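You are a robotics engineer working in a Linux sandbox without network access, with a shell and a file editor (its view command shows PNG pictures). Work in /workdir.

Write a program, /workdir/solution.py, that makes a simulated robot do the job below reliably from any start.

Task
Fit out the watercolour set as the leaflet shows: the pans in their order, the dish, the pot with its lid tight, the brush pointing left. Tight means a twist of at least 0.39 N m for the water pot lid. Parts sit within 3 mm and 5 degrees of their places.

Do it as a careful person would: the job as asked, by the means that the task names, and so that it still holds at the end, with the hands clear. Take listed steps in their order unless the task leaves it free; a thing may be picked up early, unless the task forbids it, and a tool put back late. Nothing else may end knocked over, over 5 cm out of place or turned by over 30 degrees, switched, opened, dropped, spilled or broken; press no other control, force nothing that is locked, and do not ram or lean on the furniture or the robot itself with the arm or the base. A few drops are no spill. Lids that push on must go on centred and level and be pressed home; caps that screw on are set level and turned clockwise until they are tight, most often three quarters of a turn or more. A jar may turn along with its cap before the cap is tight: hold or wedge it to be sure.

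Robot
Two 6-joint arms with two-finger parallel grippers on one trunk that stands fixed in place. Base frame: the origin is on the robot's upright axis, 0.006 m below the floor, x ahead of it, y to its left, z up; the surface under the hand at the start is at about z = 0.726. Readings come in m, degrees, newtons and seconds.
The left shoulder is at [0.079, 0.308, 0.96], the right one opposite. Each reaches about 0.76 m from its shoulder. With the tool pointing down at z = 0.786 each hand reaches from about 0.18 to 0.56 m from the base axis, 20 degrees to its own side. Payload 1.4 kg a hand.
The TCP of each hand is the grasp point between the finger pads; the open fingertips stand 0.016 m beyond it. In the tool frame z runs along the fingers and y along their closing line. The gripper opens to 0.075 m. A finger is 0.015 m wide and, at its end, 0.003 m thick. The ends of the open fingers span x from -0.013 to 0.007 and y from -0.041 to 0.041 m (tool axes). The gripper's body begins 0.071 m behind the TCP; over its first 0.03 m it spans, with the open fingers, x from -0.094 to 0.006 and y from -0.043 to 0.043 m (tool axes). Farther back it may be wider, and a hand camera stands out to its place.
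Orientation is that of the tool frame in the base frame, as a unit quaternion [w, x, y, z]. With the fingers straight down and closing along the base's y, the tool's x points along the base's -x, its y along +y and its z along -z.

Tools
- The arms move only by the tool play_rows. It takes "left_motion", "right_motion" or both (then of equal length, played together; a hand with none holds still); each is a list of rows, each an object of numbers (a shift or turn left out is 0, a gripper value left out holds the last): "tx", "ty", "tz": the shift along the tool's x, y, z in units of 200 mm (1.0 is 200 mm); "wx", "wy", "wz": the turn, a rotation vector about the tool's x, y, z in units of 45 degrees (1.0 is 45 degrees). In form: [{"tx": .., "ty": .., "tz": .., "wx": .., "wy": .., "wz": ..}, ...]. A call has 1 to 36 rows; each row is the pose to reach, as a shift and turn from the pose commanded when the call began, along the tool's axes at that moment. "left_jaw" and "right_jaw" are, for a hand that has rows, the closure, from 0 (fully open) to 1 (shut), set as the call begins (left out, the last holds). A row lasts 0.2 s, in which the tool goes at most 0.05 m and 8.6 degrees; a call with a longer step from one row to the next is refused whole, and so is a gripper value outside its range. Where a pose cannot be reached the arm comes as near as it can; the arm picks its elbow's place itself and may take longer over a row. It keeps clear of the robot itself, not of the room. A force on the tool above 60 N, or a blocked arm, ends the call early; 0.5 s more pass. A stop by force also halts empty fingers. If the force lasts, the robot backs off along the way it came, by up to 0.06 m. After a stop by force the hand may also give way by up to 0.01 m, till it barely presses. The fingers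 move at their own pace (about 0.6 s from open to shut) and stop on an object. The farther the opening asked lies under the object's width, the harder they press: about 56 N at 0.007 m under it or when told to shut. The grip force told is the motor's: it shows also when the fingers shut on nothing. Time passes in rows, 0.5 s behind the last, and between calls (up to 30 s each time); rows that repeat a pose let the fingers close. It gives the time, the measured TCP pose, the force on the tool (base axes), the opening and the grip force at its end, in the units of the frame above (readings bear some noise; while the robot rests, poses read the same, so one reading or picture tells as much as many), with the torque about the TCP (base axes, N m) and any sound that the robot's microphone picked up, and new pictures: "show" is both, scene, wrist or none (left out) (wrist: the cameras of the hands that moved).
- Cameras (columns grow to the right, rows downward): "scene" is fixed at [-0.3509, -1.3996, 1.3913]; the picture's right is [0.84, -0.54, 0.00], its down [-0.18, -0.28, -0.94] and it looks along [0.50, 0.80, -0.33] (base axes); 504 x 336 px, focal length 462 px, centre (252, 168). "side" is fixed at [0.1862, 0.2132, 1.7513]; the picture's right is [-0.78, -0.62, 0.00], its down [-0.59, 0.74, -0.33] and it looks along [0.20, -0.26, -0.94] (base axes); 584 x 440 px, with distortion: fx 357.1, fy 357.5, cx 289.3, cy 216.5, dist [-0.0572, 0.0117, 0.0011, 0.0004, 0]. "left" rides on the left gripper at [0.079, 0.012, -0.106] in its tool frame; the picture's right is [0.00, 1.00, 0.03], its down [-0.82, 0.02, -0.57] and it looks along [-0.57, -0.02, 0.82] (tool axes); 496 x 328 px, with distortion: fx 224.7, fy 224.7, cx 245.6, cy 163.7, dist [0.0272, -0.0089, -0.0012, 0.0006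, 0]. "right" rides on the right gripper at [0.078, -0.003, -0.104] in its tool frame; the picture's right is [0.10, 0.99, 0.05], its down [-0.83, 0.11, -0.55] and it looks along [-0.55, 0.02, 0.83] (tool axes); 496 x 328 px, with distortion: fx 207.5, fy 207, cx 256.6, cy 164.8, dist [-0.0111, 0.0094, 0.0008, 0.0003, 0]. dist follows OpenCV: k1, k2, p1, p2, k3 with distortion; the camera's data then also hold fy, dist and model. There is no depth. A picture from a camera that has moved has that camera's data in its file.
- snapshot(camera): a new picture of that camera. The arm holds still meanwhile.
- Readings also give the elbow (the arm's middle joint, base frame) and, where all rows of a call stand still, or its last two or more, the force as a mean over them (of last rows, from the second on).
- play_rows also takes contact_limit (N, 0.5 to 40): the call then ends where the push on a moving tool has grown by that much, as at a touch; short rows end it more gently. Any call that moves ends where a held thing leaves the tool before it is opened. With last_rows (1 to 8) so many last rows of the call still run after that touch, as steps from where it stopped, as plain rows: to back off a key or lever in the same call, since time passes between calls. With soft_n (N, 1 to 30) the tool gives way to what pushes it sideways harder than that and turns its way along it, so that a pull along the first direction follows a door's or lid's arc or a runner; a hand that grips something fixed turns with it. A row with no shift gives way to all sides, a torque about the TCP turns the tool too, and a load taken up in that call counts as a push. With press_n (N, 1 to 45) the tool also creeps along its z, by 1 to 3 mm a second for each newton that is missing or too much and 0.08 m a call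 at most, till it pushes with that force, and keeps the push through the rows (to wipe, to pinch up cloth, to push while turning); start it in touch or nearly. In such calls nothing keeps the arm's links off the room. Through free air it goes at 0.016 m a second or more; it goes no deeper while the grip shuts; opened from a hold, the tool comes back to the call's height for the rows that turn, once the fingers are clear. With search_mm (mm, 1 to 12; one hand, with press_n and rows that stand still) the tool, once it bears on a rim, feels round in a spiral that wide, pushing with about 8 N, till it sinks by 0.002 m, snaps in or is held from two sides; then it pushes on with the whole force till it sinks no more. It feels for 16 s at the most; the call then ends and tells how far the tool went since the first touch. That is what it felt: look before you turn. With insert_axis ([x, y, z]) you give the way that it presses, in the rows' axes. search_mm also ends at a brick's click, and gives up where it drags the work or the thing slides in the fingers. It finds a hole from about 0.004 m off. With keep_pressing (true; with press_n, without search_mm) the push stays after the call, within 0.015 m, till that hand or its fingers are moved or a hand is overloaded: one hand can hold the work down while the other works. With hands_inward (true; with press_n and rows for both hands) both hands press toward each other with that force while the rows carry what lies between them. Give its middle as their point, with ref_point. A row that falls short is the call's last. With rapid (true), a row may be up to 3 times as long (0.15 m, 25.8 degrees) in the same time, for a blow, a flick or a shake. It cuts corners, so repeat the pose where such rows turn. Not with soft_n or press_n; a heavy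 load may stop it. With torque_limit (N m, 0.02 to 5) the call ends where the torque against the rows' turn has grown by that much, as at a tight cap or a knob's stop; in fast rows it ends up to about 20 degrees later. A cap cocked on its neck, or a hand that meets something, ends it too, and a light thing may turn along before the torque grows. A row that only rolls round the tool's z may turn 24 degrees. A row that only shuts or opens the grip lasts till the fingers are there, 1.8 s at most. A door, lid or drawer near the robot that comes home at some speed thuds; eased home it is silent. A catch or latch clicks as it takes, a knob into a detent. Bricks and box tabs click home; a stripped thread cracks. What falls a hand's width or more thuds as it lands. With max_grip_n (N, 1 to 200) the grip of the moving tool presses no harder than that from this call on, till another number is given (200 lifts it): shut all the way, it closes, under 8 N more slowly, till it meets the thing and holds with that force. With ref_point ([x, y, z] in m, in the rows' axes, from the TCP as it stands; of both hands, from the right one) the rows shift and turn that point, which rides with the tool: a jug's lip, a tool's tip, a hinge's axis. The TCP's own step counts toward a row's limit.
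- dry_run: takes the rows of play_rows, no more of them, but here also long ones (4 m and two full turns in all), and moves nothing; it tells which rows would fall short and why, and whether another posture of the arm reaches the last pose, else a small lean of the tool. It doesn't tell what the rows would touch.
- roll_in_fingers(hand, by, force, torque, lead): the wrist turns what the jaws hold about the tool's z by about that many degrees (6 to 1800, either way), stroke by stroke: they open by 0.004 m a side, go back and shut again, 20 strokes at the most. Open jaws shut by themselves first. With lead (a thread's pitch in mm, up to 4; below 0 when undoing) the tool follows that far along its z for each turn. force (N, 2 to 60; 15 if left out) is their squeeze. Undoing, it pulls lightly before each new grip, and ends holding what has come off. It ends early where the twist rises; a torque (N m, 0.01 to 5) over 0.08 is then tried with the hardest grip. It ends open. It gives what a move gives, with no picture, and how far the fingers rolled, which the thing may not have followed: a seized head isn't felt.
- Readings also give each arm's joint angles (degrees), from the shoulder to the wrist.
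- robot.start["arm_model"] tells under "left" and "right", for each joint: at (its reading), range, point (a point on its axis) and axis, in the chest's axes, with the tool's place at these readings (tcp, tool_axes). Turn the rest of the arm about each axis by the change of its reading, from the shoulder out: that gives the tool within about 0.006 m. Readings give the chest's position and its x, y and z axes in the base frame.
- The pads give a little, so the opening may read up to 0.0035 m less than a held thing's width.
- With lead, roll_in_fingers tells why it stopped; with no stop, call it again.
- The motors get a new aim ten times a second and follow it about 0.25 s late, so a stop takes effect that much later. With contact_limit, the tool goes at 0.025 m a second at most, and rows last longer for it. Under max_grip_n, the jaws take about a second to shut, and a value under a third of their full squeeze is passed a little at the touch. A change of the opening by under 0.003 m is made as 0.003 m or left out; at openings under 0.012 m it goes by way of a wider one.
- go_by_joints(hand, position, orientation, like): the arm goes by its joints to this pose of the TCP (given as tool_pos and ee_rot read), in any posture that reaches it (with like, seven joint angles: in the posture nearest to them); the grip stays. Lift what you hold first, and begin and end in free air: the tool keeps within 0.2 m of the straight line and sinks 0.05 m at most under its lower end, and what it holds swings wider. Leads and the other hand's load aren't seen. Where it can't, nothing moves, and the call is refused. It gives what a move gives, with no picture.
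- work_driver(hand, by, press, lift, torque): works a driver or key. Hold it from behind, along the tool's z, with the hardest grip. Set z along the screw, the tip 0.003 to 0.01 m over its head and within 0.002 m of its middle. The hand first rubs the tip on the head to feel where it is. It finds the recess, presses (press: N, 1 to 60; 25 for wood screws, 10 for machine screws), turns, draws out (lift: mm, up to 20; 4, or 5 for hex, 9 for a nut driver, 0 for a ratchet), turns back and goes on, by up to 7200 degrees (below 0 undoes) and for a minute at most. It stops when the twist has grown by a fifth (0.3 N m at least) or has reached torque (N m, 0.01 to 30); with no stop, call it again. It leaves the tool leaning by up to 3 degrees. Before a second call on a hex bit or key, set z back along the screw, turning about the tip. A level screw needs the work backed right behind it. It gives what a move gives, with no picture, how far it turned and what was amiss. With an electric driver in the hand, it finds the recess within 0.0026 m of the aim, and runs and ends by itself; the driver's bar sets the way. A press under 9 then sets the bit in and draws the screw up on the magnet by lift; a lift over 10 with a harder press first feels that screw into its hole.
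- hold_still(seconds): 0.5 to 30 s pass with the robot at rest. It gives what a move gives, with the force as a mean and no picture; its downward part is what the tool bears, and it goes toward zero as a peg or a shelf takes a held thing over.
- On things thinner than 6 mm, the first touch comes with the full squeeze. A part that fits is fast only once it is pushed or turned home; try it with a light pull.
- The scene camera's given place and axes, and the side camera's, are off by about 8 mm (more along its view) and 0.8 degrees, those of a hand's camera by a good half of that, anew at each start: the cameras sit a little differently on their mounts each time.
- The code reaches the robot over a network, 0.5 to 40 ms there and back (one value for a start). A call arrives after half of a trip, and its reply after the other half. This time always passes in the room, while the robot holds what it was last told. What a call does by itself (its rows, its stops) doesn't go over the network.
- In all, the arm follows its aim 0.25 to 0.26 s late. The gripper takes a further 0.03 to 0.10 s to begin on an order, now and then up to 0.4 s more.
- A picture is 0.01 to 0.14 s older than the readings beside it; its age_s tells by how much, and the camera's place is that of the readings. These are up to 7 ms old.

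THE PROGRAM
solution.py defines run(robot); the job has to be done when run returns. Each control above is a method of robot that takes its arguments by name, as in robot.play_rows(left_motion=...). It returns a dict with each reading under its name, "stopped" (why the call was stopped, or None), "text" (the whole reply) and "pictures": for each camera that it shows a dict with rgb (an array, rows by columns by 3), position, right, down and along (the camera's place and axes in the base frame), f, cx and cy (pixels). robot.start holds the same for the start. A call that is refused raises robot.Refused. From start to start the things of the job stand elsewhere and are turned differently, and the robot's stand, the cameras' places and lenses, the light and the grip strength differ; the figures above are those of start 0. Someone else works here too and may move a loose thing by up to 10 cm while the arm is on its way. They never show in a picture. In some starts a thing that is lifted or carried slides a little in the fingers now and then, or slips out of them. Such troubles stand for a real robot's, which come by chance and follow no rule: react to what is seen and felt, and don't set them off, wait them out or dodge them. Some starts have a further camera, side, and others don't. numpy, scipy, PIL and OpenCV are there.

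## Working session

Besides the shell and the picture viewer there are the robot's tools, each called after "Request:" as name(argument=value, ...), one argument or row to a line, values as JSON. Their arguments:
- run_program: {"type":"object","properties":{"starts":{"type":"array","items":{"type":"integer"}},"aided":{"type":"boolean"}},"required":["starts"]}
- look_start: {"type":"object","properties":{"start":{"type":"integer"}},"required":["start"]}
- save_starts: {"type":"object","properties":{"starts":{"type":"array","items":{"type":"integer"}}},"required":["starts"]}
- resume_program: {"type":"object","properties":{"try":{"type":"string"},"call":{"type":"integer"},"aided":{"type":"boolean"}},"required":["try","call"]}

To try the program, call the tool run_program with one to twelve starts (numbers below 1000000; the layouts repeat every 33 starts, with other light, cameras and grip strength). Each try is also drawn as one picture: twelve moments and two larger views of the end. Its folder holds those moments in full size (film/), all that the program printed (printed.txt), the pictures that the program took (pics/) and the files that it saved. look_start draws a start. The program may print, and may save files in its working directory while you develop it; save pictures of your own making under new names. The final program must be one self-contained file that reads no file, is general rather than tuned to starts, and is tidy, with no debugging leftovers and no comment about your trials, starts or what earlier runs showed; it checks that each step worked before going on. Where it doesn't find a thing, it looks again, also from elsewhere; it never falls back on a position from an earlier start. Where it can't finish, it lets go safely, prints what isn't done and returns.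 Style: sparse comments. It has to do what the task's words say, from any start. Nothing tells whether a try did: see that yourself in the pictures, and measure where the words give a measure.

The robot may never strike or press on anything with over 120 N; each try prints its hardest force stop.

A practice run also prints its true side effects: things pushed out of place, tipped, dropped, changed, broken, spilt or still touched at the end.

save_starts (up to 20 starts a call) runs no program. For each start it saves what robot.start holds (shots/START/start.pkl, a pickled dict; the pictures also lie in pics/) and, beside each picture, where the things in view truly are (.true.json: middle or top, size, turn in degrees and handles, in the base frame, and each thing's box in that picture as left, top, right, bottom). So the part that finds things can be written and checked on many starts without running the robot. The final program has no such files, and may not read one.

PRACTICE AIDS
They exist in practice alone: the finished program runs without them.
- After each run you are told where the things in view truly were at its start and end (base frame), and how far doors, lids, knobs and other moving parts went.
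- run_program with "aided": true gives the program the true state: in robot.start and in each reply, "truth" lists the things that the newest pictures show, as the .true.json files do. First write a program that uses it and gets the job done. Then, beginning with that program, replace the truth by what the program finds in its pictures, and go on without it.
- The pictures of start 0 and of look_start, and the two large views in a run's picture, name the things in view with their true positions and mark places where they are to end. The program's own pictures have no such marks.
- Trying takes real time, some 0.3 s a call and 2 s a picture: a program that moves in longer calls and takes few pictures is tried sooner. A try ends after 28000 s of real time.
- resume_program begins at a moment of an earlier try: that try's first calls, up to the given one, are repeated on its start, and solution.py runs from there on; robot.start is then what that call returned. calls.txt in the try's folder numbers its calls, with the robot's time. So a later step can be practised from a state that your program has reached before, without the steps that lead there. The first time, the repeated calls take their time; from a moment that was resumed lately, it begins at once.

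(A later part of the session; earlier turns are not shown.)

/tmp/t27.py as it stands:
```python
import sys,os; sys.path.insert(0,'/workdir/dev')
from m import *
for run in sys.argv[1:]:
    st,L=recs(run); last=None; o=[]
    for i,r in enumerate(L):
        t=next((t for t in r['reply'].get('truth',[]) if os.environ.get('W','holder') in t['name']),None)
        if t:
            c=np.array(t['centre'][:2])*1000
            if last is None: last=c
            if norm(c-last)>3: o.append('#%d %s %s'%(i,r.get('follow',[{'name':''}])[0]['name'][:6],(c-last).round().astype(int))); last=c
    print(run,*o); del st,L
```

```bash
cd /workdir/dev; cp -r src /tmp/src_bak9; cat src/85_handle.py
```

```text
# ---------------------------------------------------------------- taking and putting

SWEEPS = (1, 1.15, 1.35)  # how widely each attempt slides a part into its seat


def within(d, across, height, degrees):
    return norm(d[:2]) < across * MM and abs(d[2]) < height * MM and norm(d[3:]) < degrees * DEG


def across_sight(view, A, B):
    """How far two poses lie apart across the line of sight, where a picture is exact, and along it."""
    sight, d = unit(A[:3, 3] - view.T[:3, 3]), B[:3, 3] - A[:3, 3]
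    return norm(np.cross(d, sight)), d @ sight


def bettered(fit, others):
    """The fit, unless one of the others is plainly closer."""
    other = closest(others)
    return other if other.closeness * min(other.count, 30) > (fit.closeness + 0.06) * min(fit.count, 30) else fit


def way_out(tool):
    """Upward, within the plane between the jaws."""
    return unit(EZ - tool[2, 1] * tool[:3, 1])


class Handler(Planner):
    def set_holder(self, T):
        self.holder = T
        for part in self.parts:
            if part.home is not None:
                part.T = T @ part.home

    def follow_holder(self, view):
        free = view.free.copy()
        for part in self.parts:
            if part.T is not None and part.home is None and self.on_holder(part.T[:3, 3]) > -0.02:
                blank(view, apply(part.T, part.points(self.k)))
        fit = bettered(self.fit_holder(view, 0), [self.fit_holder(view)])
        if fit.support < 0.8:
            fit = bettered(fit, [self.fit_holder(view, 18 * MM, np.arange(-6, 7, 2) * DEG)])
        if fit.support < 0.74:
            fit = bettered(fit, [self.fit_holder(view, 16 * MM, higher=z * MM) for z in (-12, -8, -4, 4, 8, 12)])
        view.free = free
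        note('holder', fit.support, fit.least, fit.count, gap_between(self.holder, fit.T) / U)
        if fit.support < (0.42 if within(gap_between(self.holder, fit.T), 4, 3, 1.5) else 0.58) or fit.count < 30:
            raise Trouble("the holder isn't where it was")
        self.set_holder(fit.T)

    def tilted(self, view, part, shape, fit):
        """The best fit with the tilt set free. A held part can only turn about the closing line."""
        fits = [fit_pose(view, shape, fit.T, spread(part.give, part.play), reaches=(5, 4, 3, 2, 1.5))]
        if fit.support < 0.78:
            tilts = np.vstack([ring((0, 0, 0), a, ANY, n)[:, :3] for a, n in ((15, 6), (30, 10))]) * (part.play > 1)
            if self.holding(part):
                tilts = np.outer((-30, -20, -10, 10, 20, 30), view.tool[:3, 1] @ part.T[:3, :3])
            fits += [fit_pose(view, shape, part.T @ turn(tilt * DEG), spread(part.give, part.play / 2), 0.01, plane=view.T)
                     for tilt in tilts]
        return closest([fit] + [f for f in fits if f.support > 0.7 and f.least > 0.5
                                and unit(apply(inv(f.T), view.T[:3, 3]))[2] > 0.15])

    def match(self, view, part, edges_of, search):
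        def shape(eye):
            model = edges_of(eye, self.k)
            P = apply(part.T, model[:, :3])
            return model[(self.on_holder(P) < 0) | (apply(inv(self.holder), P)[:, 2] > 2.5 * MM)]

        held = self.holding(part)
        turns = np.array([0, -3, 3, -6, 6]) * DEG if part.period and search > 5 * MM else (0,)
        fit, *others = [fit_pose(view, shape, part.T, spread(part.give, part.play * EZ + 0.03), reach, turns, plane=plane)
                        for reach, plane in [(0, view.T), (search, view.T)] + [(search, np.eye(4))] * (not held)]
        fit = bettered(fit, others) if held else closest([fit] + others)
        loose = fit if part is self.brush else self.tilted(view, part, shape, fit)
        note(part.name, fit.support, fit.least, fit.count, gap_between(part.T, fit.T) / U, 'loose', loose.closeness - fit.closeness, slope(inv(fit.T) @ loose.T) / DEG)
        # A fit that leaps may have caught the next edge along.
        doubt = 0.16 + 0.03 * bool(held) * np.clip(across_sight(view, fit.T, loose.T)[0] / MM - 2, 0, 6)
        return loose if slope(inv(fit.T) @ loose.T) > 3 * DEG and loose.closeness > fit.closeness + doubt else fit

    def follow(self, view, part, search, trust=1.0):
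        """Bring the part's pose up to date. A change along the line of sight counts only as far as it is trusted."""
        fit = Fit(part.T)
        for shape in part.shapes():
            if fit.support < 0.75 or fit.least < 0.35:
                fit = max(fit, self.match(view, part, shape, search), key=lambda f: f.support + f.least + 0.1 * (f is fit))
        if fit.support < 0.55 or fit.count < 20 or fit.least < 0.35 and part is not self.brush:
            note('UNSEEN', part.name)
            raise Trouble("the %s isn't where it was" % part.name)
        across, along = across_sight(view, part.T, fit.T)
        if slope(inv(fit.T) @ part.T) > 2.5 * DEG:
            part.T = fit.T
        elif trust or across > 0.7 * MM:
            most = across + trust * abs(along)
            part.T = shift(unit(part.T[:3, 3] - view.T[:3, 3]) * (np.clip(along, -most, most) - along)) @ fit.T

    def watch(self, hand, part, search=5 * MM, trust=0.3):
        """Look at the part. A held one that can't be made out counts as unmoved while the fingers feel it."""
        view = hand.look()
        if part not in hand.carried:
            self.follow(view, part, search, trust)
        elif hand.gap < 6 * MM:
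            raise Trouble("the %s slipped out" % part.name)
        else:
            part.T = view.tool @ hand.carried[part]
            with contextlib.suppress(Trouble):
                self.follow(view, part, search, trust)
            hand.carried[part] = inv(view.tool) @ part.T
        return view

    def take(self, part):
        """Pick the part up. Returns the spot to stand it on if it can't go straight home."""
        for _ in range(3):
            hand, grip, tool, spot = self.plan(part)
            planned, hold = part.T, inv(part.T) @ tool
            self.travel(hand, hand.raised(tool, 0.05 + part.bite * MM), OPEN)
            self.watch(hand, part, 18 * MM, 1.0)
            if within(gap_between(planned, part.T), 8, 8, 5):
                break
        self.close_on(hand, part, hold, grip)
        hand.step(EZ * 0.026, 4 * MM)
        self.watch(hand, part, 8 * MM)
        return spot

    def close_on(self, hand, part, hold, grip, from_above=True):
        def goal(above):
            return hand.raised(shift(way_out(part.T @ hold) * above * MM) @ part.T @ hold, 0)

        for above, height in [(part.bite + 10, 4)] * from_above + [(0, 1.3)]:
            # With the jaws one over the other, a run-up would bring the lower one against the part.
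            go = hand.move if above or abs(goal(0)[2, 1]) < 0.35 else hand.creep
            for _ in range(5):
                go(goal(above), opening=grip.opening)
                with contextlib.suppress(() if above and part.failures < 3 else Trouble):
                    self.watch(hand, part)
                d = gap_between(hand.T, goal(above))
                note('reach', above, d / U)
                if within(d, 2.5, height, 2):
                    break
                if part is self.brush and not above and d[2] < -3.5 * MM:  # the fingertips have met the ground
                    hold = inv(part.T) @ shift(0, 0, 0.5 * MM - d[2]) @ part.T @ hold
            if not within(d, 6, 4, 6):
                raise Trouble("the %s is out of reach" % part.name)
        self.on_rests &= part is not self.brush
        hand.set_jaw(0, 5, max_grip_n=part.squeeze)
        note('gap', hand.gap * 1000, grip.width * 1000)
        if abs(hand.gap - grip.width + 1.5 * MM) > 3.5 * MM:
            raise Trouble("the fingers missed the %s" % part.name)
        hand.carried[part], part.home, part.taken_from = part.clamped(inv(hand.T) @ part.T), None, part.T

    def let_go(self, hand, part):
        part.T = hand.T @ hand.carried[part]
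        hand.carried.clear()
        hand.set_jaw(hand.gap + 7 * MM, 4)
        hand.step(way_out(hand.T) * (part.bite + 10) * MM, 4 * MM)
        hand.step(EZ * 0.025, 0.01)
        boxes = self.boxes(part)
        hand.set_jaw(next((gap for gap in (OPEN, 0.055) if clearance(apply(hand.T, hand.body(gap)), boxes) > 4 * MM), hand.gap))

    def as_held(self, hand, part):
        return Grip(inv(hand.carried[part]), hand.gap, 0, 3 * MM)

    def stand(self, hand, part, spot=None):
        """Stand the part on the spot, or on another if the hand can't reach that one as it holds the part."""
        held = self.as_held(hand, part)
        if spot is None or self.easiest(hand, part, held, spot)[0] > 5:
            holds, costs = self.ways_home(part)
            found = (self.stopover(part, [(hand, held)] + after)[1] for after in ([holds[costs.argmin()]], []))
            spot = next((T for T in found if T is not None), None)
            if spot is None:
                raise Trouble("there is no room to put the %s down" % part.name)
        tool = self.easiest(hand, part, held, spot)[1]
        spot = tool @ hand.carried[part]
        self.travel(hand, hand.raised(tool, 0.012))
        self.watch(hand, part, 8 * MM)
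        tool = spot @ inv(hand.carried[part])
        hand.move(shift(0, 0, 6 * MM) @ tool)
        hand.creep(shift(0, 0, -MM) @ tool)
        self.let_go(hand, part)
        part.T = part.upright.T = levelled(part.T)

    def turn_up(self, fallen):
        """Give a fallen part a quarter turn, or first lay it where that can be done."""
        spot = self.take(fallen)
        hand, part = self.holding(fallen), fallen
        if spot is None:
            hold = min((hand.carried[fallen] @ S @ fallen.quarter(self.k) for S in fallen.turns()), key=lambda T: T[2, 2])
            part = fallen.upright.as_it_lies = fallen.righted
            hand.carried, part.T = {part: hold}, hand.T @ hold
        self.stand(hand, part, spot)

    def look_down(self, hand, part):
        """See the held part and the holder below it. Under the lid, see whether the pot stands or has come along."""
        view = self.watch(hand, part, 8 * MM)
        self.follow_holder(view)
        if part not in (self.lid, self.jar):
            return

        def wall(T, depth):
            toward = unit(apply(inv(T), view.T[:3, 3]) * [1, 1, 0])
            return np.median(redness(colours_at(view, T, (toward * POT_R - np.outer(depth + np.arange(8), EZ)) * self.k)))

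        seat = self.holder @ self.pot.seat(self.k)
        blank(view, apply(part.T, self.lid.points(self.k)))
        fit = fit_pose(view, lambda eye: pot_shape(eye, self.k), seat, spread(3, 1), 4 * MM)
        stands = fit.support - 0.4 * wall(seat, 24) > 0.77
        note('stands', part.name, fit.support, wall(seat, 24), wall(part.T, 30))
        if part is self.jar and stands:
            self.parts[9:10], self.snug, self.tight = [self.pot, self.lid], False, False
            self.pot.T, self.pot.home, self.lid.T, self.lid.home = seat, self.pot.seat(self.k), part.T, None
            hand.carried[self.lid] = hand.carried.pop(part)
            raise Trouble("the lid hasn't caught the thread")
        if part is self.lid and not stands:
            self.pot.home = None
            if wall(part.T, 30) < 0.05:
                self.parts[9:11], self.jar.T, self.jar.home = [self.jar], part.T, None
                hand.carried[self.jar] = hand.carried.pop(part)
            raise Trouble("the pot has left its seat")

    def insert(self, hand, part):
        """Dip one edge of the part into its seat, slide that edge to the wall, and stand the part upright there."""
        k, sunk = self.k, part.sunk(self.k)
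        cost, tool = self.easiest(hand, part, self.as_held(hand, part), self.target(part), 1)
        if cost == np.inf:
            return False
        S = inv(self.target(part)) @ tool @ hand.carried[part]

        def goal(entry, above, push=0.0, share=0.0):
            way, tilt = entry
            edge = part.low_edge(way, k)
            return (self.holder @ part.seat(k, above) @ edge @ pose(rot(tilt * share), way * push * MM) @ inv(edge) @ S
                    @ inv(hand.carried[part]))

        def place(way=np.zeros(3)):
            """Where the foot, or its edge on that side, is as seen from the mouth of the seat."""
            edge = part.low_edge(way, k)
            return (inv(self.holder @ part.seat(k, 0) @ edge) @ hand.T @ hand.carried[part] @ inv(S) @ edge)[:3, 3]

        def look():
            self.follow_holder(self.watch(hand, part, trust=0))
            foot = shift(0, 0, -part.height * k); note('AT', gap_between(part.seat(k, 0) @ foot, inv(self.holder) @ part.T @ inv(S) @ foot) / U, 'F', hand.reply[hand.name + '_contact_force'])

        def sink(entry):
            for _ in range(5):
                before = place()[2]
                hand.creep(goal(entry, max(before - (8 if before < -2.5 * MM else 4) * MM, -sunk - 0.7 * MM), part.push))
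                note('sink', before * 1000, place()[2] * 1000)
                if not MM - sunk < place()[2] < before - MM:
                    break
            look()
            # Only a part that is in its seat stays in the same place whichever way it is pushed.
            caught = any(norm(place() - end) < 0.8 * MM and entry[0] @ way < -0.5 for way, end in ends)
            return place()[2] < (-0.7 * MM if caught else 2.2 * MM - 0.8 * sunk) and abs(place()[0]) < part.leeway * MM

        def attempt(entry, hover, *path):
            for _ in range(5):
                hand.move(goal(entry, *hover))
                look()
                d = gap_between(hand.T, goal(entry, *hover))
                if within(d, 1.3, 1.2, 1.2):
                    break
                if d[2] < -5.5 * MM:  # it rests on something
                    return False
            note('TRY', part.name, entry[0], 'off', gap_between(goal(entry, *hover), hand.T)[:3] @ self.holder[:3, :3] / MM)
            for stage in path:
                hand.creep(goal(entry, *stage))
                note('stage', gap_between(goal(entry, stage[0], 0, stage[2]), hand.T)[:3] @ self.holder[:3, :3] / MM, place(entry[0])[2] * 1000)
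                if place(entry[0])[2] > min(stage[0] + 6.5 * MM, 2 * MM):
                    return False
            with contextlib.suppress(Trouble):
                # The holder may have tipped or slid under the first push.
                done = sink(entry) or norm(place()[:2]) < 3.5 * MM and sink(entry)
                ends.append((entry[0], place()))
                return done

        boxes, entries = self.boxes(part), part.entries((inv(self.target(part)) @ tool @ hand.mount)[:3, 3])
        back = (inv(self.holder) @ self.holder_at_first @ part.seat(k) - part.seat(k))[:3, 3]
        efforts = [self.effort(hand, goal(entry, 0, 0, 1), hand.gap, boxes, 1) - entry[0] @ back / 0.03 for entry in entries]
        entries = [entries[i] for i in np.argsort(efforts) if efforts[i] <= min(efforts) + 4]
        note('entry', entries[0][0], cost, np.array(efforts))
        self.travel(hand, hand.raised(goal(entries[0], 0, 0, 1), 0.024))
        ends = []
        for n, (wide, path) in enumerate(zip(SWEEPS, part.paths)):
            entry = entries[(n + part.failures) % len(entries)]
            self.look_down(hand, part)
            at_rest = self.holder
            done = attempt(entry, *[(above * MM, push * wide, share) for above, push, share in path])
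            self.set_holder(at_rest)
            note('DONE', done)
            if done:
                return True
            hand.step(EZ * (0.026 - min(place()[2], 0)), 3 * MM)
        self.look_down(hand, part)
        return False

    def check_seat(self, view, part):
        """Note where the part lies at its seat, and whether that is home."""
        part.T, part.home = self.holder @ part.seat(self.k), None
        self.follow_holder(view)
        part.T = seat = self.holder @ part.seat(self.k)
        self.follow(view, part, 8 * MM)
        if part in self.pans:
            if not part.check(view, part.T, self.k):
                raise Trouble("the %s isn't in its pocket" % part.name)
            part.unlike = min(part.unlike, paint_costs([tint_of(view, part.T, self.k)])[:, 0], key=min)
        across, along = across_sight(view, seat, part.T)
        turned = min(norm(rotvec(inv(seat @ S) @ part.T) * (part.play > 1)) for S in part.turns())
        note('HOME', part.name, across * 1000, along * 1000, turned / DEG, gap_between(part.seat(self.k), inv(self.holder) @ part.T)[:3] * 1000)
        if part is self.brush:
            across, turned = max(across / 2.5, abs(apply(inv(seat), part.T[:3, 3])[0])), 2 * turned
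        if across < 1.7 * MM and abs(along) < 0.028 * norm(seat[:3, 3] - view.T[:3, 3]) and turned < 4 * DEG:
            part.home = inv(self.holder) @ part.T

    def put(self, hand, part):
        if not self.insert(hand, part):
            self.stand(hand, part)
            raise Trouble("the %s doesn't go in" % part.name)
        self.let_go(hand, part)
        self.check_seat(hand.look(), part)
```

```bash
cd /workdir/dev; cat src/88_lid.py src/90_job.py
```

```text
# ---------------------------------------------------------------- screwing the lid on

RUN_DOWN = 560 * DEG
TWIST, LEAST_TWIST = 0.9, 0.6  # N m as read, which includes the wrist's friction
STROKE = 50 * DEG
STAND_BY = 0.07


class Closer(Handler):
    def spin(self, hand, T, angle):
        """Turn the hand about the z axis of frame T."""
        start, n = hand.true(hand.command), int(np.ceil(abs(angle) / (7 * DEG) + 1e-6))
        axis = shift(start[:3, 3] - hand.T[:3, 3]) @ T
        rows = [hand.chain.nearest(hand.read(axis @ turn(EZ * angle * (i + 1) / n) @ inv(axis) @ start)) for i in range(n)]
        hand.play(rows + rows[-1:])

    def best_stroke(self):
        """Hand, grip, first tool pose and angle of a long clockwise stroke on the lid, from whose end it can be lifted."""
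        boxes, best, step = self.boxes(self.jar), (np.inf,), 15 * DEG
        for hand, grip in itertools.product(self.hands, self.jar.grips(self.k)):
            tools = [self.jar.T @ turn(-EZ * step * i) @ grip.T for i in range(24)] * 2
            cost = [self.effort(hand, tool, grip.opening, boxes, 0.5) for tool in tools[:24]] * 2
            for first, n in itertools.product(range(24), range(2, 11)):
                total = max(cost[first:first + n + 1]) + 10 / n + (np.pi - slope(grip.T)) / (15 * DEG)
                if total < best[0]:
                    total += self.effort(hand, shift(0, 0, 0.025) @ tools[first + n], grip.opening, boxes, 0) / 2
                    best = min(best, (total, hand, grip, tools[first], n * step), key=lambda b: b[0])
        if best[0] == np.inf:
            raise Trouble("no way to turn the lid")
        note('stroke', best[0], best[1].name, 180 - slope(best[2].T) / DEG, best[4] / DEG)
        return best[1:]

    def screw_down(self):
        """Run the lid down on the seated pot, which turns along once the lid is snug, and lift both by the lid."""
        jar = self.jar
        hand, grip, tool, stroke = self.best_stroke()
        hold = inv(jar.T) @ tool
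        self.travel(hand, hand.raised(tool, 0.04), OPEN)
        self.watch(hand, jar, 18 * MM, 1.0)
        for i in range(min(int(np.ceil(RUN_DOWN / stroke)), 6)):
            if i:
                hand.carried.clear()
                hand.set_jaw(grip.opening + 6 * MM)
                self.spin(hand, jar.T, stroke)
                self.watch(hand, jar, 8 * MM)
            self.close_on(hand, jar, hold, grip, not i)
            hand.step(-EZ * 3.5 * MM, MM)
            self.spin(hand, hand.T @ hand.carried[jar], -stroke)
            st('stroke', hand)
        hand.step(EZ * 0.02, 2 * MM)
        hand.step(EZ * 0.018, 4 * MM)
        self.snug = True
        self.look_down(hand, jar)

    def clasp(self, T, back=0.0):
        """The helping hand at the foot of the closed pot. It comes along T's x and from below, clear of the other hand."""
        return T @ pose(rot(-EY * 113 * DEG) @ DOWN, -44 * self.k * EZ) @ shift(0, 0, -7 * MM - back)

    def meeting(self, hand):
        """A low pose for the closed pot at which both hands have room, and the pose of the hand that holds it there."""
        helper, grip, boxes = hand.partner, inv(hand.carried[self.jar]), self.boxes(self.jar)
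        best = (np.inf,)
        for z, x, y in itertools.product(np.arange(0.18, 0.3, 0.02), np.arange(0.28, 0.53, 0.05), np.arange(0.25, -0.2, -0.05)):
            p = np.array([x, y * hand.side, self.table + z])
            cost, T = 12 * z, pose(rot(EZ * helper.bearing(p)) @ rot(EY * 25 * DEG), p)
            for back in (STAND_BY, STAND_BY / 2, 0):
                low = shift(0, 0, -0.012) @ self.clasp(T, back)
                cost += self.effort(helper, low, OPEN, boxes, 0) if cost < best[0] else 0
            for away in np.array([0, -20, 20, -40, 40, -60, 60, -80, 80]) * DEG:
                total, middle = cost + away ** 2, T @ turn(EZ * (away - heading(grip)))
                for a in (-STROKE / 2, STROKE / 2):
                    total += self.effort(hand, middle @ turn(EZ * a) @ grip, hand.gap, boxes, 0) if total < best[0] else 0
                best = min(best, (total, T, middle @ grip), key=lambda b: b[0])
        if best[0] == np.inf:
            raise Trouble("no room for both hands at the pot")
        note('meeting', best[0], best[1][:3, 3] * 1000, heading(inv(best[1]) @ best[2]) / DEG)
        return best[1:]

    def clasp_pot(self, helper, T):
        """Guide the helping hand round the pot by its own camera."""
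        foot = shift(0, 0, -JAR_Z * self.k) @ turn(EX * np.pi)

        def seen(search):
            view = helper.look()
            fit = fit_pose(view, lambda eye: foot_shape(eye, self.k), T @ foot, spread(10, np.array([1.5, 1.5, 0.03])),
                           search, reaches=(5, 4, 3, 2, 1.5), plane=view.T)
            note('foot', fit.support, fit.count, gap_between(T @ foot, fit.T) / U)
            if fit.support < 0.5:
                raise Trouble("the helping hand doesn't see the pot")
            return fit.T @ inv(foot)

        T = seen(0.03)
        for back, close in ((0.03, 3), (0, 1.8)):
            for _ in range(4):
                helper.move(self.clasp(T, back))
                T = seen(8 * MM)
                note('clasp', gap_between(helper.T, self.clasp(T, back)) / U)
                if within(gap_between(helper.T, self.clasp(T, back)), close, 2.5, 2):
                    break

    def twist(self, hand, helper):
        """One stroke, in small steps, with the pot held fast. Tells whether the lid came tight."""
        helper.set_jaw(0, 5, max_grip_n=200)
        st('clasped %.1f' % (helper.gap * 1000), hand)
        if abs(helper.gap - 2 * POT_R * self.k + 1.5 * MM) > 3.5 * MM:
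            raise Trouble("the helping hand missed the pot")
        turned, twists = 0, [0]
        while turned < STROKE:
            step = (5 if twists[-1] < 0.3 else 2.5) * DEG
            self.spin(hand, hand.T @ hand.carried[self.jar], -step)
            st('twist', hand)
            turned += step
            twists.append(np.dot(hand.reply[hand.name + "_ft_torque"], (hand.reading @ hand.carried[self.jar])[:3, 2]))
            # Weak pads slip on a tight lid before the full twist is reached.
            if twists[-1] > TWIST or np.sum(np.array(twists) > LEAST_TWIST) > 12:
                return True
        return False

    def tighten(self, hand):
        """One hand holds the pot from the side while the other turns the lid."""
        helper = hand.partner
        T, tool = self.meeting(hand)
        self.travel(hand, tool)
        self.travel(helper, self.clasp(T, STAND_BY), OPEN, alone=False)
        stand_by = helper.T
        try:
            self.clasp_pot(helper, T)
            for back in [STROKE / 2] + [STROKE] * 14:
                self.spin(hand, hand.T @ hand.carried[self.jar], back)
                self.tight = self.twist(hand, helper)
                if self.tight:
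                    break
                helper.set_jaw(helper.gap + 0.016, 4)
        finally:
            helper.set_jaw(OPEN, 5)
            helper.step(gap_between(helper.T, stand_by)[:3])
            self.park(helper)
        self.watch(hand, self.jar, 8 * MM)
# ---------------------------------------------------------------- the job

PATIENCE = 8  # mishaps with one part before it is given up


class Job(Closer):
    def find_holder_again(self):
        near = self.nearest_hand(self.holder[:3, 3])
        for (distance, roll), hand in itertools.product(((0.26, 0), (0.33, -40), (0.33, 40)), (near, near.partner)):
            for view in self.tour(hand, [hand.aimed(self.holder[:3, 3], distance, roll)]):
                if (fit := self.spot_holder(view)) is not None:
                    return self.set_holder(fit.T)
        raise Trouble("the holder wasn't found again")

    def inspect(self, part):
        """See whether the part sits in its place, from more than one side if need be."""
        seat = self.holder @ part.seat(self.k)
        hand, seen = self.nearest_hand(seat[:3, 3]), None
        for view in self.tour(hand, [hand.aimed(seat[:3, 3], 0.17 + 0.7 * part.half[0] * MM, roll, 5) for roll in (0, -45, 45)]):
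            with contextlib.suppress(Trouble):
                self.check_seat(view, part)
                seen = part.T
                if part.home is not None and (part not in self.pans or part.unlike[self.pans.index(part)] < 0.12):
                    break
        if seen is None:
            raise Trouble("the %s isn't at its place" % part.name)
        part.T = seen

    def back_off(self, hand):
        """Lift the hand out of the work, with what it still holds."""
        hand.play([hand.command] * 7)
        for part, hold in hand.carried.items():
            part.T = part.upright.T = hand.T @ hold
        if hand.gap < 6 * MM:
            hand.carried.clear()
        if not hand.carried:
            hand.set_jaw(hand.gap + 7 * MM)
        if hand.T[2, 3] < self.table + 0.11:
            hand.step(EZ * 0.035, 4 * MM)

    def recover(self, part):
        """After a mishap: get clear, and see anew where the holder and the part are."""
        for hand in self.hands:
            self.back_off(hand)
        at_seat = part.T is not None and norm(gap_between(part.T, self.target(part))[:2]) < 0.015
        self.find_holder_again()
        if hand := self.holding(held := part.as_it_lies):
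            return self.watch(hand, held, 12 * MM) if part.failures % 2 else self.stand(hand, held)
        if at_seat:
            with contextlib.suppress(Trouble):
                return self.inspect(part)
        self.search([part])

    def in_the_way(self, part):
        """Another part that lies on this one's seat."""
        middle = part.box(self.target(part), self.k)[0][:3, 3]
        points = np.vstack([middle, middle + 0.8 * (apply(self.target(part), part.points(self.k)) - middle)])
        loose = (other for other in self.parts if other is not part and other.home is None and other.T is not None)
        return next((other for other in loose if clearance(points, [other.box(other.T, self.k)]) < 0), None)

    def advance(self, part):
        """Bring the part one stage nearer to being fitted."""
        loose, spot = part is self.jar and not self.tight, None
        for hand in self.hands:
            for other in set(hand.carried) - {part}:
                self.stand(hand, other)
        if part.T is None:
            self.search([part])
        if part.as_it_lies is not part:
            return self.turn_up(part.as_it_lies)
        if loose and part.home is not None:
            self.screw_down()
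        elif not self.holding(part):
            spot = self.take(part)
        if loose and self.snug:
            self.tighten(self.holding(part))
        if spot is None and not self.in_the_way(part):
            self.put(self.holding(part), part)
        else:
            self.stand(self.holding(part), part, spot)

    def undone(self):
        if self.lid in self.parts and self.lid.home is not None:
            self.parts[9:11], self.jar.T, self.jar.home = [self.jar], self.lid.T, self.lid.home
        return [part for part in self.parts if part.home is None or part is self.jar and not self.tight]

    def next_part(self):
        """What a hand holds, or else the first part that is still to do. A pan that gives trouble waits for the other pans."""
        todo = [part for part in self.undone() if part.failures < PATIENCE and (part is not self.lid or self.pot.home is not None)]
        first = min(todo, key=lambda part: part.failures // 3 if part in self.pans else np.inf, default=None)
        before = [part for part in todo if self.holding(part)] + [part for part in todo if part is self.in_the_way(first)]
        return next(iter(before), first)

    def give_up(self, part):
        if hand := self.holding(part):
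            for spot in (None, part.taken_from):
                with contextlib.suppress(Trouble):
                    return self.stand(hand, part, spot)
            self.let_go(hand, part)

    def work(self):
        upset = None
        for _ in range(120):
            part = upset if upset in self.parts else self.next_part()
            if part is None:
                break
            try:
                self.recover(part) if upset else self.advance(part)
                upset = None
            except Trouble as trouble:
                note('TROUBLE', trouble)
                part.failures += 1
                part.as_it_lies.failed_holds.append(part.as_it_lies.last_hold)
                upset = part if part.failures <= PATIENCE else None
            if part.failures >= PATIENCE and not upset:
                self.give_up(part.as_it_lies)

    def survey(self):
        views = self.calibrate()
        self.read_leaflet(views)
        with contextlib.suppress(Trouble):
            self.search(self.parts, views)

    def review(self):
        self.find_holder_again()
        for part in self.parts:
            if part.home is not None:
                with contextlib.suppress(Trouble):
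                    self.inspect(part)
        self.sort_colours()

    def sort_colours(self):
        """Pans that were taken for one another trade their places on the map, and are to be fitted anew."""
        cost, seen = np.array([pan.unlike for pan in self.pans]).T, [(pan.T, pan.unlike) for pan in self.pans]
        note('colours', np.diag(cost))
        for i, j in zip(*linear_sum_assignment(cost - 0.05 * np.eye(len(cost)))):
            if i != j:
                (self.pans[i].T, self.pans[i].unlike), self.pans[i].home, self.pans[i].failures = seen[j], None, 0

    def withdraw(self, hand):
        for part in list(hand.carried):
            self.give_up(part)
        self.park(hand)


def run(robot):
    job = Job(robot)
    try:
        job.survey()
        for _ in range(3):
            if job.next_part() is not None:
                job.work()
                note('REVIEW')
                job.review()
    except (Trouble, robot.Refused) as trouble:
        print("Stopped early:", trouble)
    for hand in job.hands:
        with contextlib.suppress(Trouble, robot.Refused):
            job.withdraw(hand)
    undone = [part.name + " (lid not tight)" * (part is job.jar and not job.tight) for part in job.undone()]
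    print("Not done: " + ", ".join(undone) if undone else "The set is fitted out.")
```

```bash
cd /workdir/dev; cat n.sh; sh n.sh 032_start109 255 326 'holder|reach' 150 | head -150
```

```text
# n.sh RUN from to [grep -v pattern] [width]
awk -v a=$2 -v b=$3 '{n=substr($1,2)+0} n>=a&&n<=b' /workdir/runs/$1/notes.txt | grep -v " miss " | grep -v "${4:-xxxx}" | sed 's/np.float64//; s/array//g; s/\(\.[0-9][0-9]\)[0-9]*/\1/g; s/[()]//g' | cut -c1-${5:-110}
#255 ST twist Mz 0.77 F [-2.2, -4.2, -1.7] [-4.0, -1.3, 3.3] -0.65 lag 2.3 pot 160.0, 26 rel 48 call 1265
#256 ST twist Mz 0.78 F [-1.5, -4.2, -0.5] [-4.2, -1.6, 1.2] -0.66 lag 2.56 pot 160.0, 26 rel 46 call 1272
#257 ST twist Mz 0.93 F [-0.9, -3.0, -0.8] [-4.3, -2.0, 3.0] -0.73 lag 2.56 pot 159.0, 27 rel 44 call 1276
#258 closed pot 0.73 0.68 70 [-0.18 0.9 0.16 -0. 0. -0. ] loose 0.02 0.59
#258 entry [-0.94 0.34 0. ] 0.83 [1.82 inf]
#259 closed pot 0.90 0.88 88 [ 0.62 0.32 -0.26 0. -0. -0. ] loose 0.00 0.42
#259 holder 0.92 0.90 103 [-0.99 2.5 -2.54 0.54 -0.02 0.76]
#259 stands closed pot 0.17 0.41 -0.65
#260 closed pot 0.87 0.84 84 [-0.59 -0.09 0.21 0. -0. 0. ] loose 0 6.99e-06
#260 holder 0.91 0.88 149 [-0.23 -0.03 0.2 -0.09 -0.05 -0.38]
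#260 AT [ 0.19 -0.29 7.06 -3.19 -9.95 0.49] F [0.4, -1.7, 2.3]
#261 closed pot 0.82 0.75 79 [-0.91 -0.1 0.36 -0. -0. -0. ] loose 0.02 0.92
#261 holder 0.90 0.87 146 [-0.42 -0.44 0.32 0.05 -0.02 0.02]
#261 AT [ 1.01 -0.94 7.8 -3.76 -10.13 -0.05] F [0.4, -1.5, 1.2]
#261 TRY closed pot [-0.94 0.34 0. ] off [-0.82 -0.16 -0.39]
#261 stage [ 2.31 -0.35 0.49] -2.49
#261 stage [ 2.15 -0.67 0.64] -6.35
#261 stage [ 0.62 -1.53 1.88] -7.18
#261 stage [-0.14 -0.59 2.81] -6.98
#261 sink -6.59 -12.1
#261 sink -12.1 -12.1
#262 closed pot 0.87 0.81 78 [-1.36 -0.3 0.76 -0. 0. 0. ] loose 0.01 0.5
#262 holder 0.85 0.81 138 [ 0.8 -0.95 -0.22 -0.18 -0.02 0.01]
#262 AT [ 1.19 -0.84 -11.92 -0.42 -0.41 -0.13] F [-10.1, 5.7, 0.9]
#262 DONE True
#263 holder 0.90 0.89 119 [ 0.03 -2.5 1.47 -0.08 -0.19 -0.4 ]
#263 closed pot 0.76 0.72 70 [ 1.27 0.44 -1.17 -0. -0. -0. ] loose 0.04 1.26
#263 HOME closed pot 0.59 1.68 0.00 [ 1.34 0.08 -1.17]
#263 plan brush 2.94 1.37 1.57 0.27 right pitch 30 width 11.5 False
#264 brush 0.89 0.88 53 [-2.47 -8. 0.19 -0. -0. 0.24] loose 0 1.21e-06
#264 plan brush 2.81 1.24 1.57 0.27 right pitch 30 width 11.5 False
#265 brush 0.89 0.88 52 [ 2.19 -1.67 0.35 -0. -0. 0.01] loose 0 0
#266 brush 0.94 0.91 71 [ 0.38 1.64 -1.87 0. 0. -0.18] loose 0 0
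#266 reach 17 [ 0.32 2.91 -1.76 0.19 0.18 -0.43]
#267 brush 0.89 0.86 68 [ 0.27 0.85 0.46 0. 0. -0.07] loose 0 0
#267 reach 17 [ 0.39 2.15 0.04 0.04 -0.15 -0.21]
#268 brush 0.82 0.79 69 [-2.92 1.49 1.6 0. 0. 0.34] loose 0 0
#268 reach 0 [-2.34 0.44 0.57 0.05 0.25 -0.06]
#268 gap 10.6 11.5
#269 brush 0.71 0.63 57 [-0.49 0.4 1.8 -0.32 -0.06 0.4 ] loose 0 0
#269 entry [0. 0. 0.] 0.71 [0.73]
#270 brush 0.57 0.47 45 [ 0.04 -1.21 0.06 -0.04 0.15 -1.1 ] loose 0 0
#270 holder 0.66 0.40 169 [-2.16 0.6 1.24 -0.19 0.49 0.3 ]
#271 brush 0.46 0.34 37 [ 0.39 0.31 -0.15 -0.01 0.02 -0.16] loose 0 0
#271 UNSEEN brush
#271 holder 0.71 0.60 115 [ 1.18 -0.62 1.67 -0.02 0.11 -0.13]
#271 AT [-4.5 -1.24 -3.73 -0.17 0.73 0.13] F [9.2, 4.4, -1.0]
#272 brush 0.43 0.28 34 [-0.1 0.19 0.13 0. -0.01 0.08] loose 0 0
#272 UNSEEN brush
#272 holder 0.68 0.36 127 [-0.8 -0.46 -1.24 -0.25 -0.03 -0.08]
#272 AT [ 1.68 0.64 3.57 0.26 -0.24 0. ] F [1.2, 1.6, 0.6]
#273 brush 0.45 0.33 36 [-0.25 0.06 0.19 0.01 -0.03 0.19] loose 0 0
#273 UNSEEN brush
#273 holder 0.69 0.36 128 [ 0.25 -0.17 0.27 0.08 -0.04 -0.06]
#273 AT [ 0.07 1.08 2.93 0.1 -0.03 0.03] F [-0.7, -0.5, 0.9]
#273 TRY brush [0. 0. 0.] off [ 0.06 1.05 -1.08]
#273 stage [1.39 0.97 0.99] -1.99
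#273 sink -1.99 -5.37
#274 brush 0.43 0.32 35 [-0.59 -0.06 0.35 0.01 -0.03 0.19] loose 0 0
#274 UNSEEN brush
#274 holder 0.68 0.51 105 [-0.9 -1. 0.35 -0.4 0.41 -0.11]
#274 AT [ 2.43 0.61 -5.84 0.34 -0.78 0.14] F [7.5, 3.6, 4.0]
#274 sink -5.84 -5.59
#275 brush 0.46 0.33 37 [-0.06 0.23 0.06 0. -0.01 0.08] loose 0 0
#275 UNSEEN brush
#275 holder 0.73 0.54 112 [ 0.26 -0.53 -0.16 -0.15 -0.08 -0.19]
#275 AT [ 3.02 0.55 -5.65 0.18 -0.67 0.22] F [-2.9, -1.4, 0.1]
#275 DONE False
#276 brush 0.50 0.39 41 [-0.34 -0.06 0.33 0. -0.01 0.07] loose 0 0
#276 UNSEEN brush
#276 holder 0.65 0.41 153 [ 0.31 -0.63 2.71 -0.31 -0.43 -0.39]
#277 brush 0.46 0.33 37 [ 0.02 0.16 -0.01 0. -0. 0.02] loose 0 0
#277 UNSEEN brush
#277 holder 0.85 0.79 180 [-0.05 0.48 -1.94 0.05 0.51 0.24]
#277 AT [-0.66 0.57 5.9 -0.44 -0.39 -0.17] F [4.7, 2.0, 0.5]
#278 brush 0.43 0.31 35 [-0.06 0.27 0.1 0. -0.01 0.1 ] loose 0 0
#278 UNSEEN brush
#278 holder 0.86 0.81 184 [ 0.17 -1.12 -0.38 0.02 -0.09 -0.12]
#278 AT [ 0.57 2.27 4.48 -0.04 0.03 -0.04] F [-11.4, -4.7, 1.6]
#279 brush 0.45 0.32 37 [-0.06 0.23 0.06 0.01 -0.03 0.19] loose 0 0
#279 UNSEEN brush
#279 holder 0.64 0.35 121 [ 1.7 -1.34 0.27 0.03 0.14 -0.1 ]
#279 AT [-0.83 1.98 4.5 0.18 -0.18 0.28] F [2.3, 2.8, 1.2]
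#280 brush 0.44 0.31 35 [ 0.08 0.26 0.01 -0. 0.01 -0.04] loose 0 0
#280 UNSEEN brush
#280 holder 0.65 0.34 119 [-0.41 0.09 -0.24 -0.06 -0.05 -0. ]
#280 AT [ 0.48 -0.52 3.09 -0. 0.04 -0.04] F [-9.1, -3.2, 0.2]
#280 TRY brush [0. 0. 0.] off [ 0.49 -0.52 -0.91]
#280 stage [-0.22 0.14 -1.27] -4.27
#280 sink -4.27 -5.6
#281 brush 0.45 0.33 36 [-0.4 0.12 -0.01 0. -0. 0.03] loose 0 0
#281 UNSEEN brush
#281 holder 0.74 0.55 112 [-0.51 -1.35 -0.18 -0.6 0.06 -0.27]
#281 AT [ 1.42 0.58 -6.02 0.54 -0.4 0.22] F [-9.7, -4.8, 3.5]
#281 sink -6.02 -2.68
#282 brush 0.44 0.37 36 [-0.03 0.56 -0.16 -0.01 0.02 -0.16] loose 0 0
#282 UNSEEN brush
#282 holder 0.67 0.49 101 [-0.64 -0.04 0.64 0.08 0.31 0.17]
#282 AT [ 2.8 -0. -3.01 0.17 -0.64 -0.02] F [-2.4, -1.3, 0.4]
#282 DONE False
#283 brush 0.58 0.50 47 [-0.67 0.01 0.19 0.01 -0.02 0.18] loose 0 0
#283 holder 0.71 0.49 158 [ 2. -2.41 -0.32 0.01 0.1 -0.12]
#284 brush 0.41 0.27 33 [-0.41 -0.28 0.24 0. 0. 0. ] loose 0 0
#284 UNSEEN brush
#284 holder 0.73 0.53 140 [-1.34 2.26 -1.87 0.22 0.48 0.33]
#284 AT [ 0.21 -2.23 7.19 -0.34 -0.55 -0.23] F [2.9, 1.2, 0.3]
#285 brush 0.45 0.32 36 [-0.15 -0.09 0.12 -0. 0.01 -0.09] loose 0 0
#285 UNSEEN brush
#285 holder 0.65 0.35 122 [-0.82 0.43 -0.28 -0.13 0.04 0.09]
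#285 AT [ 0.02 -0.62 4.69 0.18 -0.19 -0.3 ] F [-6.6, -2.6, 1.9]
#285 TRY brush [0. 0. 0.] off [-0.03 -0.65 0.67]
#285 stage [-0.03 0.25 1.26] -1.74
#285 sink -1.74 -4.71
#285 sink -4.71 -4.71
#286 brush 0.45 0.31 37 [-0.39 -0.09 0.17 0.01 -0.02 0.18] loose 0 0
#286 UNSEEN brush
#286 holder 0.75 0.56 114 [-0.81 -1.73 0.76 -0.42 0.2 -0.25]
#286 AT [ 2.14 0.85 -5.76 0.44 -0.4 0.29] F [-10.3, -5.1, 1.8]
#286 sink -5.76 -4.69
#287 brush 0.41 0.27 34 [-0.61 -0.11 0.16 0.01 -0.03 0.22] loose 0 0
#287 UNSEEN brush
#287 holder 0.70 0.53 106 [ 0.54 -0.56 0.75 -0.18 -0.19 -0.07]
#287 AT [ 2.2 0.58 -5.76 0.33 -0.34 0.26] F [9.8, 6.5, -0.4]
#287 DONE False
#288 brush 0.58 0.50 47 [-0.22 -0.16 -0.04 -0. 0. -0.02] loose 0 0
#288 holder 0.63 0.36 167 [-1.17 1.52 -0.17 0.23 -0.01 0.31]
#289 brush 0.63 0.58 53 [ 0.06 0.23 0.13 0. -0. 0.39] loose 0 0
#289 TROUBLE the brush doesn't go in
#294 assign brush 0.08 5.71, [ 330.56, -167.19, 718.88], [0.5 , 0.47, 0.32]
#294 plan brush 1.76 0.88 0.87 0.27 left pitch 20 width 11.5 False
#295 brush 0.92 0.88 63 [-2.44 -0.35 0.25 -0. -0. 1.46] loose 0 8.54e-07
#296 brush 0.85 0.70 52 [-1.13 -0.9 0.2 -0. -0. -0.52] loose 0 1.48e-06
#296 reach 17 [-2.18 -0.71 -2.81 0.37 0.31 -0.52]
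#297 brush 0.75 0.70 54 [-0.15 0.07 0.48 -0. -0. -0.02] loose 0 2.41e-06
#297 reach 0 [-0.79 -1.18 -1.29 0.01 0.03 -0.28]
#297 gap 10.3 11.5
#298 brush 0.81 0.79 54 [ 0.12 -0.7 -0.58 0. 0. 0.25] loose 0 0
#298 entry [0. 0. 0.] 0.19 [0.2]
#299 brush 0.70 0.55 43 [ 0.47 0.25 -0.63 -0.05 0.21 0.49] loose 0 0
#299 holder 0.89 0.86 178 [-1.6 -1.2 -0.89 0.65 0.16 -0.03]
#300 brush 0.66 0.50 41 [ 0.11 -0.2 0.03 0.02 -0.07 -0.16] loose 0 8.54e-07
#300 holder 0.83 0.79 158 [ 0.47 0.75 0.04 0.09 -0.06 -0.12]
#300 AT [-1.45 -0.64 4.34 0.2 0.08 0.13] F [-4.7, 1.9, 1.9]
#301 brush 0.66 0.53 41 [ 0.13 -0.19 0.01 0.02 -0.06 -0.14] loose 0 1.71e-06
#301 holder 0.83 0.80 157 [ 0.69 0.71 -0.2 -0.09 -0.01 0.11]
#301 AT [-0.24 -1.38 3.4 0.13 -0.15 0.05] F [-6.4, 2.4, 2.6]
#302 brush 0.64 0.50 40 [ 0.12 -0.17 0. 0.01 -0.05 -0.11] loose 0 1.48e-06
#302 holder 0.83 0.79 158 [ 0.5 1.37 0.13 -0.03 0.04 0.05]
#302 AT [-0.53 -1.83 3.63 0.03 -0.07 -0.04] F [-2.6, 1.7, 1.3]
#303 brush 0.66 0.53 41 [ 0.05 -0.21 0.18 0.02 -0.08 -0.2 ] loose 0 1.48e-06
```

```bash
cd /workdir/dev; sh n.sh 032_start109 304 326 'holder|reach|loose' 130 | head -40; echo; sh n.sh 032_start114 118 140 'holder|reach|loose|stage' 120 | head -50
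```

```text
#304 brush 0.66 0.53 41 [ 0.07 -0.16 0.09 0.02 -0.06 -0.14] loose 0 1.48e-06
#304 holder 0.82 0.78 155 [-0.12 -0.1 -0.26 0. -0.01 -0.1 ]
#304 AT [ 0.63 -0.27 3.08 -0.15 -0.09 -0.14] F [-7.4, 4.1, 0.9]
#304 TRY brush [0. 0. 0.] off [ 0.61 -0.21 -0.94]
#304 stage [ 0.18 -0.33 0.1 ] -2.88
#304 sink -2.88 -5.27
#305 brush 0.67 0.53 42 [-0.15 -0.05 0.31 -0. 0.02 0.04] loose 0 1.21e-06
#305 holder 0.82 0.79 138 [-0.06 -0.14 0.07 -0.01 0.03 0.05]
#305 AT [ 0.97 -0.71 -5.32 -0.28 -0.14 -0.2 ] F [-11.3, 6.3, 3.1]
#305 DONE True
#306 holder 0.93 0.92 155 [ 0.87 2.01 2.42 -0.15 -0.12 0.18]
#306 brush 0.69 0.46 45 [-5.83 -5.57 -0.66 -0. 0. -0.3 ] loose 0 0
#306 HOME brush 7.47 -3.12 0.30 [-7.11 -3.81 -0.67]
#306 plan brush 1.4 0.42 0.98 0.27 right pitch 30 width 11.5 False
#307 brush 0.74 0.60 57 [ 7.26 4.13 0.89 0. -0. 0.17] loose 0 8.54e-07
#307 plan brush 0.80 0.53 0.27 0.27 left pitch 20 width 11.5 False
#308 brush 0.79 0.48 54 [-7.21 -5.58 -0.79 -0. 0. -0.15] loose 0 1.21e-06
#308 plan brush 1.36 1.09 0.27 0.27 left pitch 20 width 11.5 False
#309 brush 0.74 0.51 50 [ 0.99 -1.37 0.1 -0. 0. -0.13] loose 0 1.71e-06
#310 brush 0.49 0.15 29 [-3.9 3.05 -0.41 0. 0. 0.2 ] loose 0 0
#310 UNSEEN brush
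#310 TROUBLE the brush isn't where it was
#312 holder 0.86 0.80 332 [ 3.78 3.19 -3.33 0.5 -0.42 0.06]
#312 brush 0.73 0.65 71 [ 2.4 -2.78 0.44 0. 0. -0.29] loose 0 0
#312 HOME brush 3.69 0.24 0.29 [ 1.59 -3.31 0.44]
#312 REVIEW
#314 holder 0.82 0.74 240 [ 3. -2.73 -1.04 -0.96 -1.55 -0.1 ]
#314 yellow pan 1 0.99 101 [-3.06 1.51 6.47 0.01 -0. -0.14] loose 0.02 1.78
#314 HOME yellow pan 0.59 -7.29 0.14 [-2.42 2.1 6.57]
#315 holder 0.93 0.88 226 [-3.62 0.59 1.97 0.89 1.3 -0.02]
#315 yellow pan 1 0.99 108 [-0.11 0.95 2.33 0. -0. -0.1 ] loose 0.01 1.33
#315 HOME yellow pan 0.27 -2.51 0.10 [0.15 0.94 2.34]
#316 holder 0.82 0.72 246 [ 0.54 0.87 -1.79 -0.39 -0.46 0.29]
#316 orange pan 0.98 0.95 99 [-1.04 0.81 3.48 0.01 -0.01 -0.82] loose 0.04 1.95
#316 HOME orange pan 0.21 -3.72 0.81 [-0.76 1.01 3.5 ]
#317 holder 0.81 0.72 254 [ 4.21 -0.49 1.8 -0.06 0.11 -0.47]
#317 red pan 1 0.99 101 [-1.69 0.79 3.25 0. 0. 0.17] loose 0.04 2.02
#317 HOME red pan 0.43 -3.73 0.16 [-1.41 1.16 3.28]
#318 holder 0.81 0.68 231 [-3.94 1.95 0.29 0.4 0.46 0.37]
#318 purple pan 0.97 0.95 82 [-1.15 0.41 1.9 0. -0. -0.01] loose 0.06 1.69

#118 black pan 0.83 0.76 89 [ 0.03 -0.19 -0.02 0.01 -0.02 -0.11] loose 0.00 0.74
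#118 holder 0.80 0.77 164 [ 0.3 0.71 -0.04 -0.02 -0.05 0.17]
#118 AT [ 3.13 1.98 10.16 6.91 -11.09 0.03] F [-0.3, 0.1, 2.5]
#119 black pan 0.88 0.84 95 [ 0.05 -0.22 0.02 -0.01 0.02 0.09] loose 0.02 1.16
#119 holder 0.81 0.78 166 [ 0.5 0.02 0.23 -0. -0.09 -0.04]
#119 AT [ 1.15 0.46 8.08 6.85 -10.75 -0.02] F [0.8, -1.2, 2.0]
#119 TRY black pan [-1 -1 0] off [-0.45 -1.35 -1.13]
#119 stage [1.94 2.4 0.81] -2.18
#119 stage [-0.03 0.65 1.12] -3.55
#119 stage [-1.18 -0.7 3.34] -2.73
#119 stage [-1.97 -1.53 4.9 ] -2.36
#119 stage [-0.68 1.32 3.97] -3.15
#119 sink -1.89 -3.41
#119 sink -3.41 -3.41
#120 black pan 0.95 0.88 79 [ 0.04 -0.16 0.17 -0.01 0. 0.27] loose 0.03 0.90
#120 holder 0.82 0.81 162 [ 4.18 -1.44 0.6 0.02 -0.09 -0.4 ]
#120 AT [-1.43 -0.09 -4.06 1.44 -0.71 -0.24] F [-8.6, 7.6, 2.9]
#120 DONE True
#121 holder 0.90 0.88 211 [ 7.29 -1.99 2.68 -0.15 -0.64 -0.68]
#121 black pan 0.98 0.97 93 [-0.42 1.68 1.28 -0. 0. 0.09] loose 0.06 1.55
#121 HOME black pan 0.25 -2.14 0.08 [-1.69 -0.33 1.3 ]
#121 plan dish 0.35 0.10 0.24 0.00 right pitch 20 width 53.3 False
#122 dish 0.70 0.60 98 [ 4.78 -2.07 -5.73 0. 0. -0. ] loose 0.06 1.15
#123 dish 0.68 0.59 94 [-1.68 0.16 4.03 0. 0. -0. ] loose 0.11 0.65
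#123 reach 19 [-1.43 -0.46 3.76 -0.15 0.04 -0.08]
#124 dish 0.73 0.63 102 [ 1.57 0.05 -0.5 0. 0. -0. ] loose 0.00 0.16
#124 reach 0 [ 1.54 0.84 0.15 0.05 -0.04 0.07]
#124 gap 51.8 53.3
#125 dish 0.71 0.49 86 [-3.21 0.06 3.64 -0. -0. -0. ] loose 0.03 1.11
#125 entry [ 0.7 -0.72 0. ] 8.03 [0.71 inf]
#126 dish 0.86 0.75 104 [-1.32 -1.26 0.76 0. -0. 0. ] loose 0.02 0.64
#126 holder 0.88 0.86 224 [-3.26 3.24 -2.01 0.43 0.33 0.59]
#127 dish 0.85 0.75 103 [-0.21 -0.39 0.08 0. -0. -0. ] loose 0.00 0.40
#127 holder 0.82 0.78 199 [-1.38 1.59 0.12 0.07 0.03 0.27]
#127 AT [ 0.65 2.73 6.17 4.73 4.42 -0.38] F [-6.5, -7.1, 0.4]
#128 dish 0.84 0.77 102 [-0.2 -0.35 0.05 0. -0. -0. ] loose 0 8.54e-07
#128 holder 0.83 0.74 207 [-0.01 0.05 -0.47 -0.04 -0.04 -0.01]
#128 AT [-1.21 1.32 7.38 4.46 4.55 0.08] F [-1.6, -2.2, 1.3]
#128 TRY dish [ 0.7 -0.72 0. ] off [ 0.47 -0.31 0.33]
#128 stage [-1.08 1.35 0.84] -3.62
#128 stage [-0.45 0.66 2.2 ] -3.86
#128 stage [ 0.66 -1.43 3.09] -3.9
#128 stage [ 0.88 -1.17 3.68] -2.92
#128 sink -2.26 -2.65
#129 dish 0.92 0.85 92 [-0.49 -0.66 0.44 0. -0. -0. ] loose 0.03 0.82
#129 holder 0.63 0.54 148 [-0.15 -0.43 -0.54 -0.08 0. -0.04]
#129 AT [ 0.08 -0.46 -2.04 0.13 0.36 0.25] F [-7.3, -8.7, 4.7]
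#129 sink -2.04 -2.43
#130 dish 0.92 0.85 92 [-0.49 -0.67 0.43 0. -0. -0. ] loose 0.03 0.91
#130 holder 0.62 0.53 147 [-0.15 -0.12 -0.3 -0.11 0.1 -0. ]
```

```bash
cd /workdir/dev; python3 /tmp/t27.py 032 2>&1 | cut -c1-160 | head -30; echo; W=board python3 /tmp/t27.py 032 2>&1 | cut -c1-160 | head -20; grep -h CALL ../runs/032_*/notes.txt | cut -c1-140 | awk '{$1="";$3="";print}' | sed 's/[0-9.-]\+/N/g' | sort | uniq -c | sort -rn | head
```

```text
Traceback (most recent call last):
  File "/tmp/t27.py", line 4, in <module>
    st,L=recs(run); last=None; o=[]
         ~~~~^^^^^
  File "/workdir/dev/m.py", line 60, in recs
    L=pickle.load(open(rundir(run)+'/log.pkl','rb')); return L[0],L[1:]
                       ~~~~~~^^^^^
  File "/workdir/dev/m.py", line 58, in rundir
    def rundir(run): return sorted(glob.glob(f'/workdir/runs/*{run}'))[-1]
                            ~~~~~~~~~~~~~~~~~~~~~~~~~~~~~~~~~~~~~~~~~~^^^^
IndexError: list index out of range

Traceback (most recent call last):
  File "/tmp/t27.py", line 4, in <module>
    st,L=recs(run); last=None; o=[]
         ~~~~^^^^^
  File "/workdir/dev/m.py", line 60, in recs
    L=pickle.load(open(rundir(run)+'/log.pkl','rb')); return L[0],L[1:]
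                       ~~~~~~^^^^^
  File "/workdir/dev/m.py", line 58, in rundir
    def rundir(run): return sorted(glob.glob(f'/workdir/runs/*{run}'))[-1]
                            ~~~~~~~~~~~~~~~~~~~~~~~~~~~~~~~~~~~~~~~~~~^^^^
IndexError: list index out of range
```

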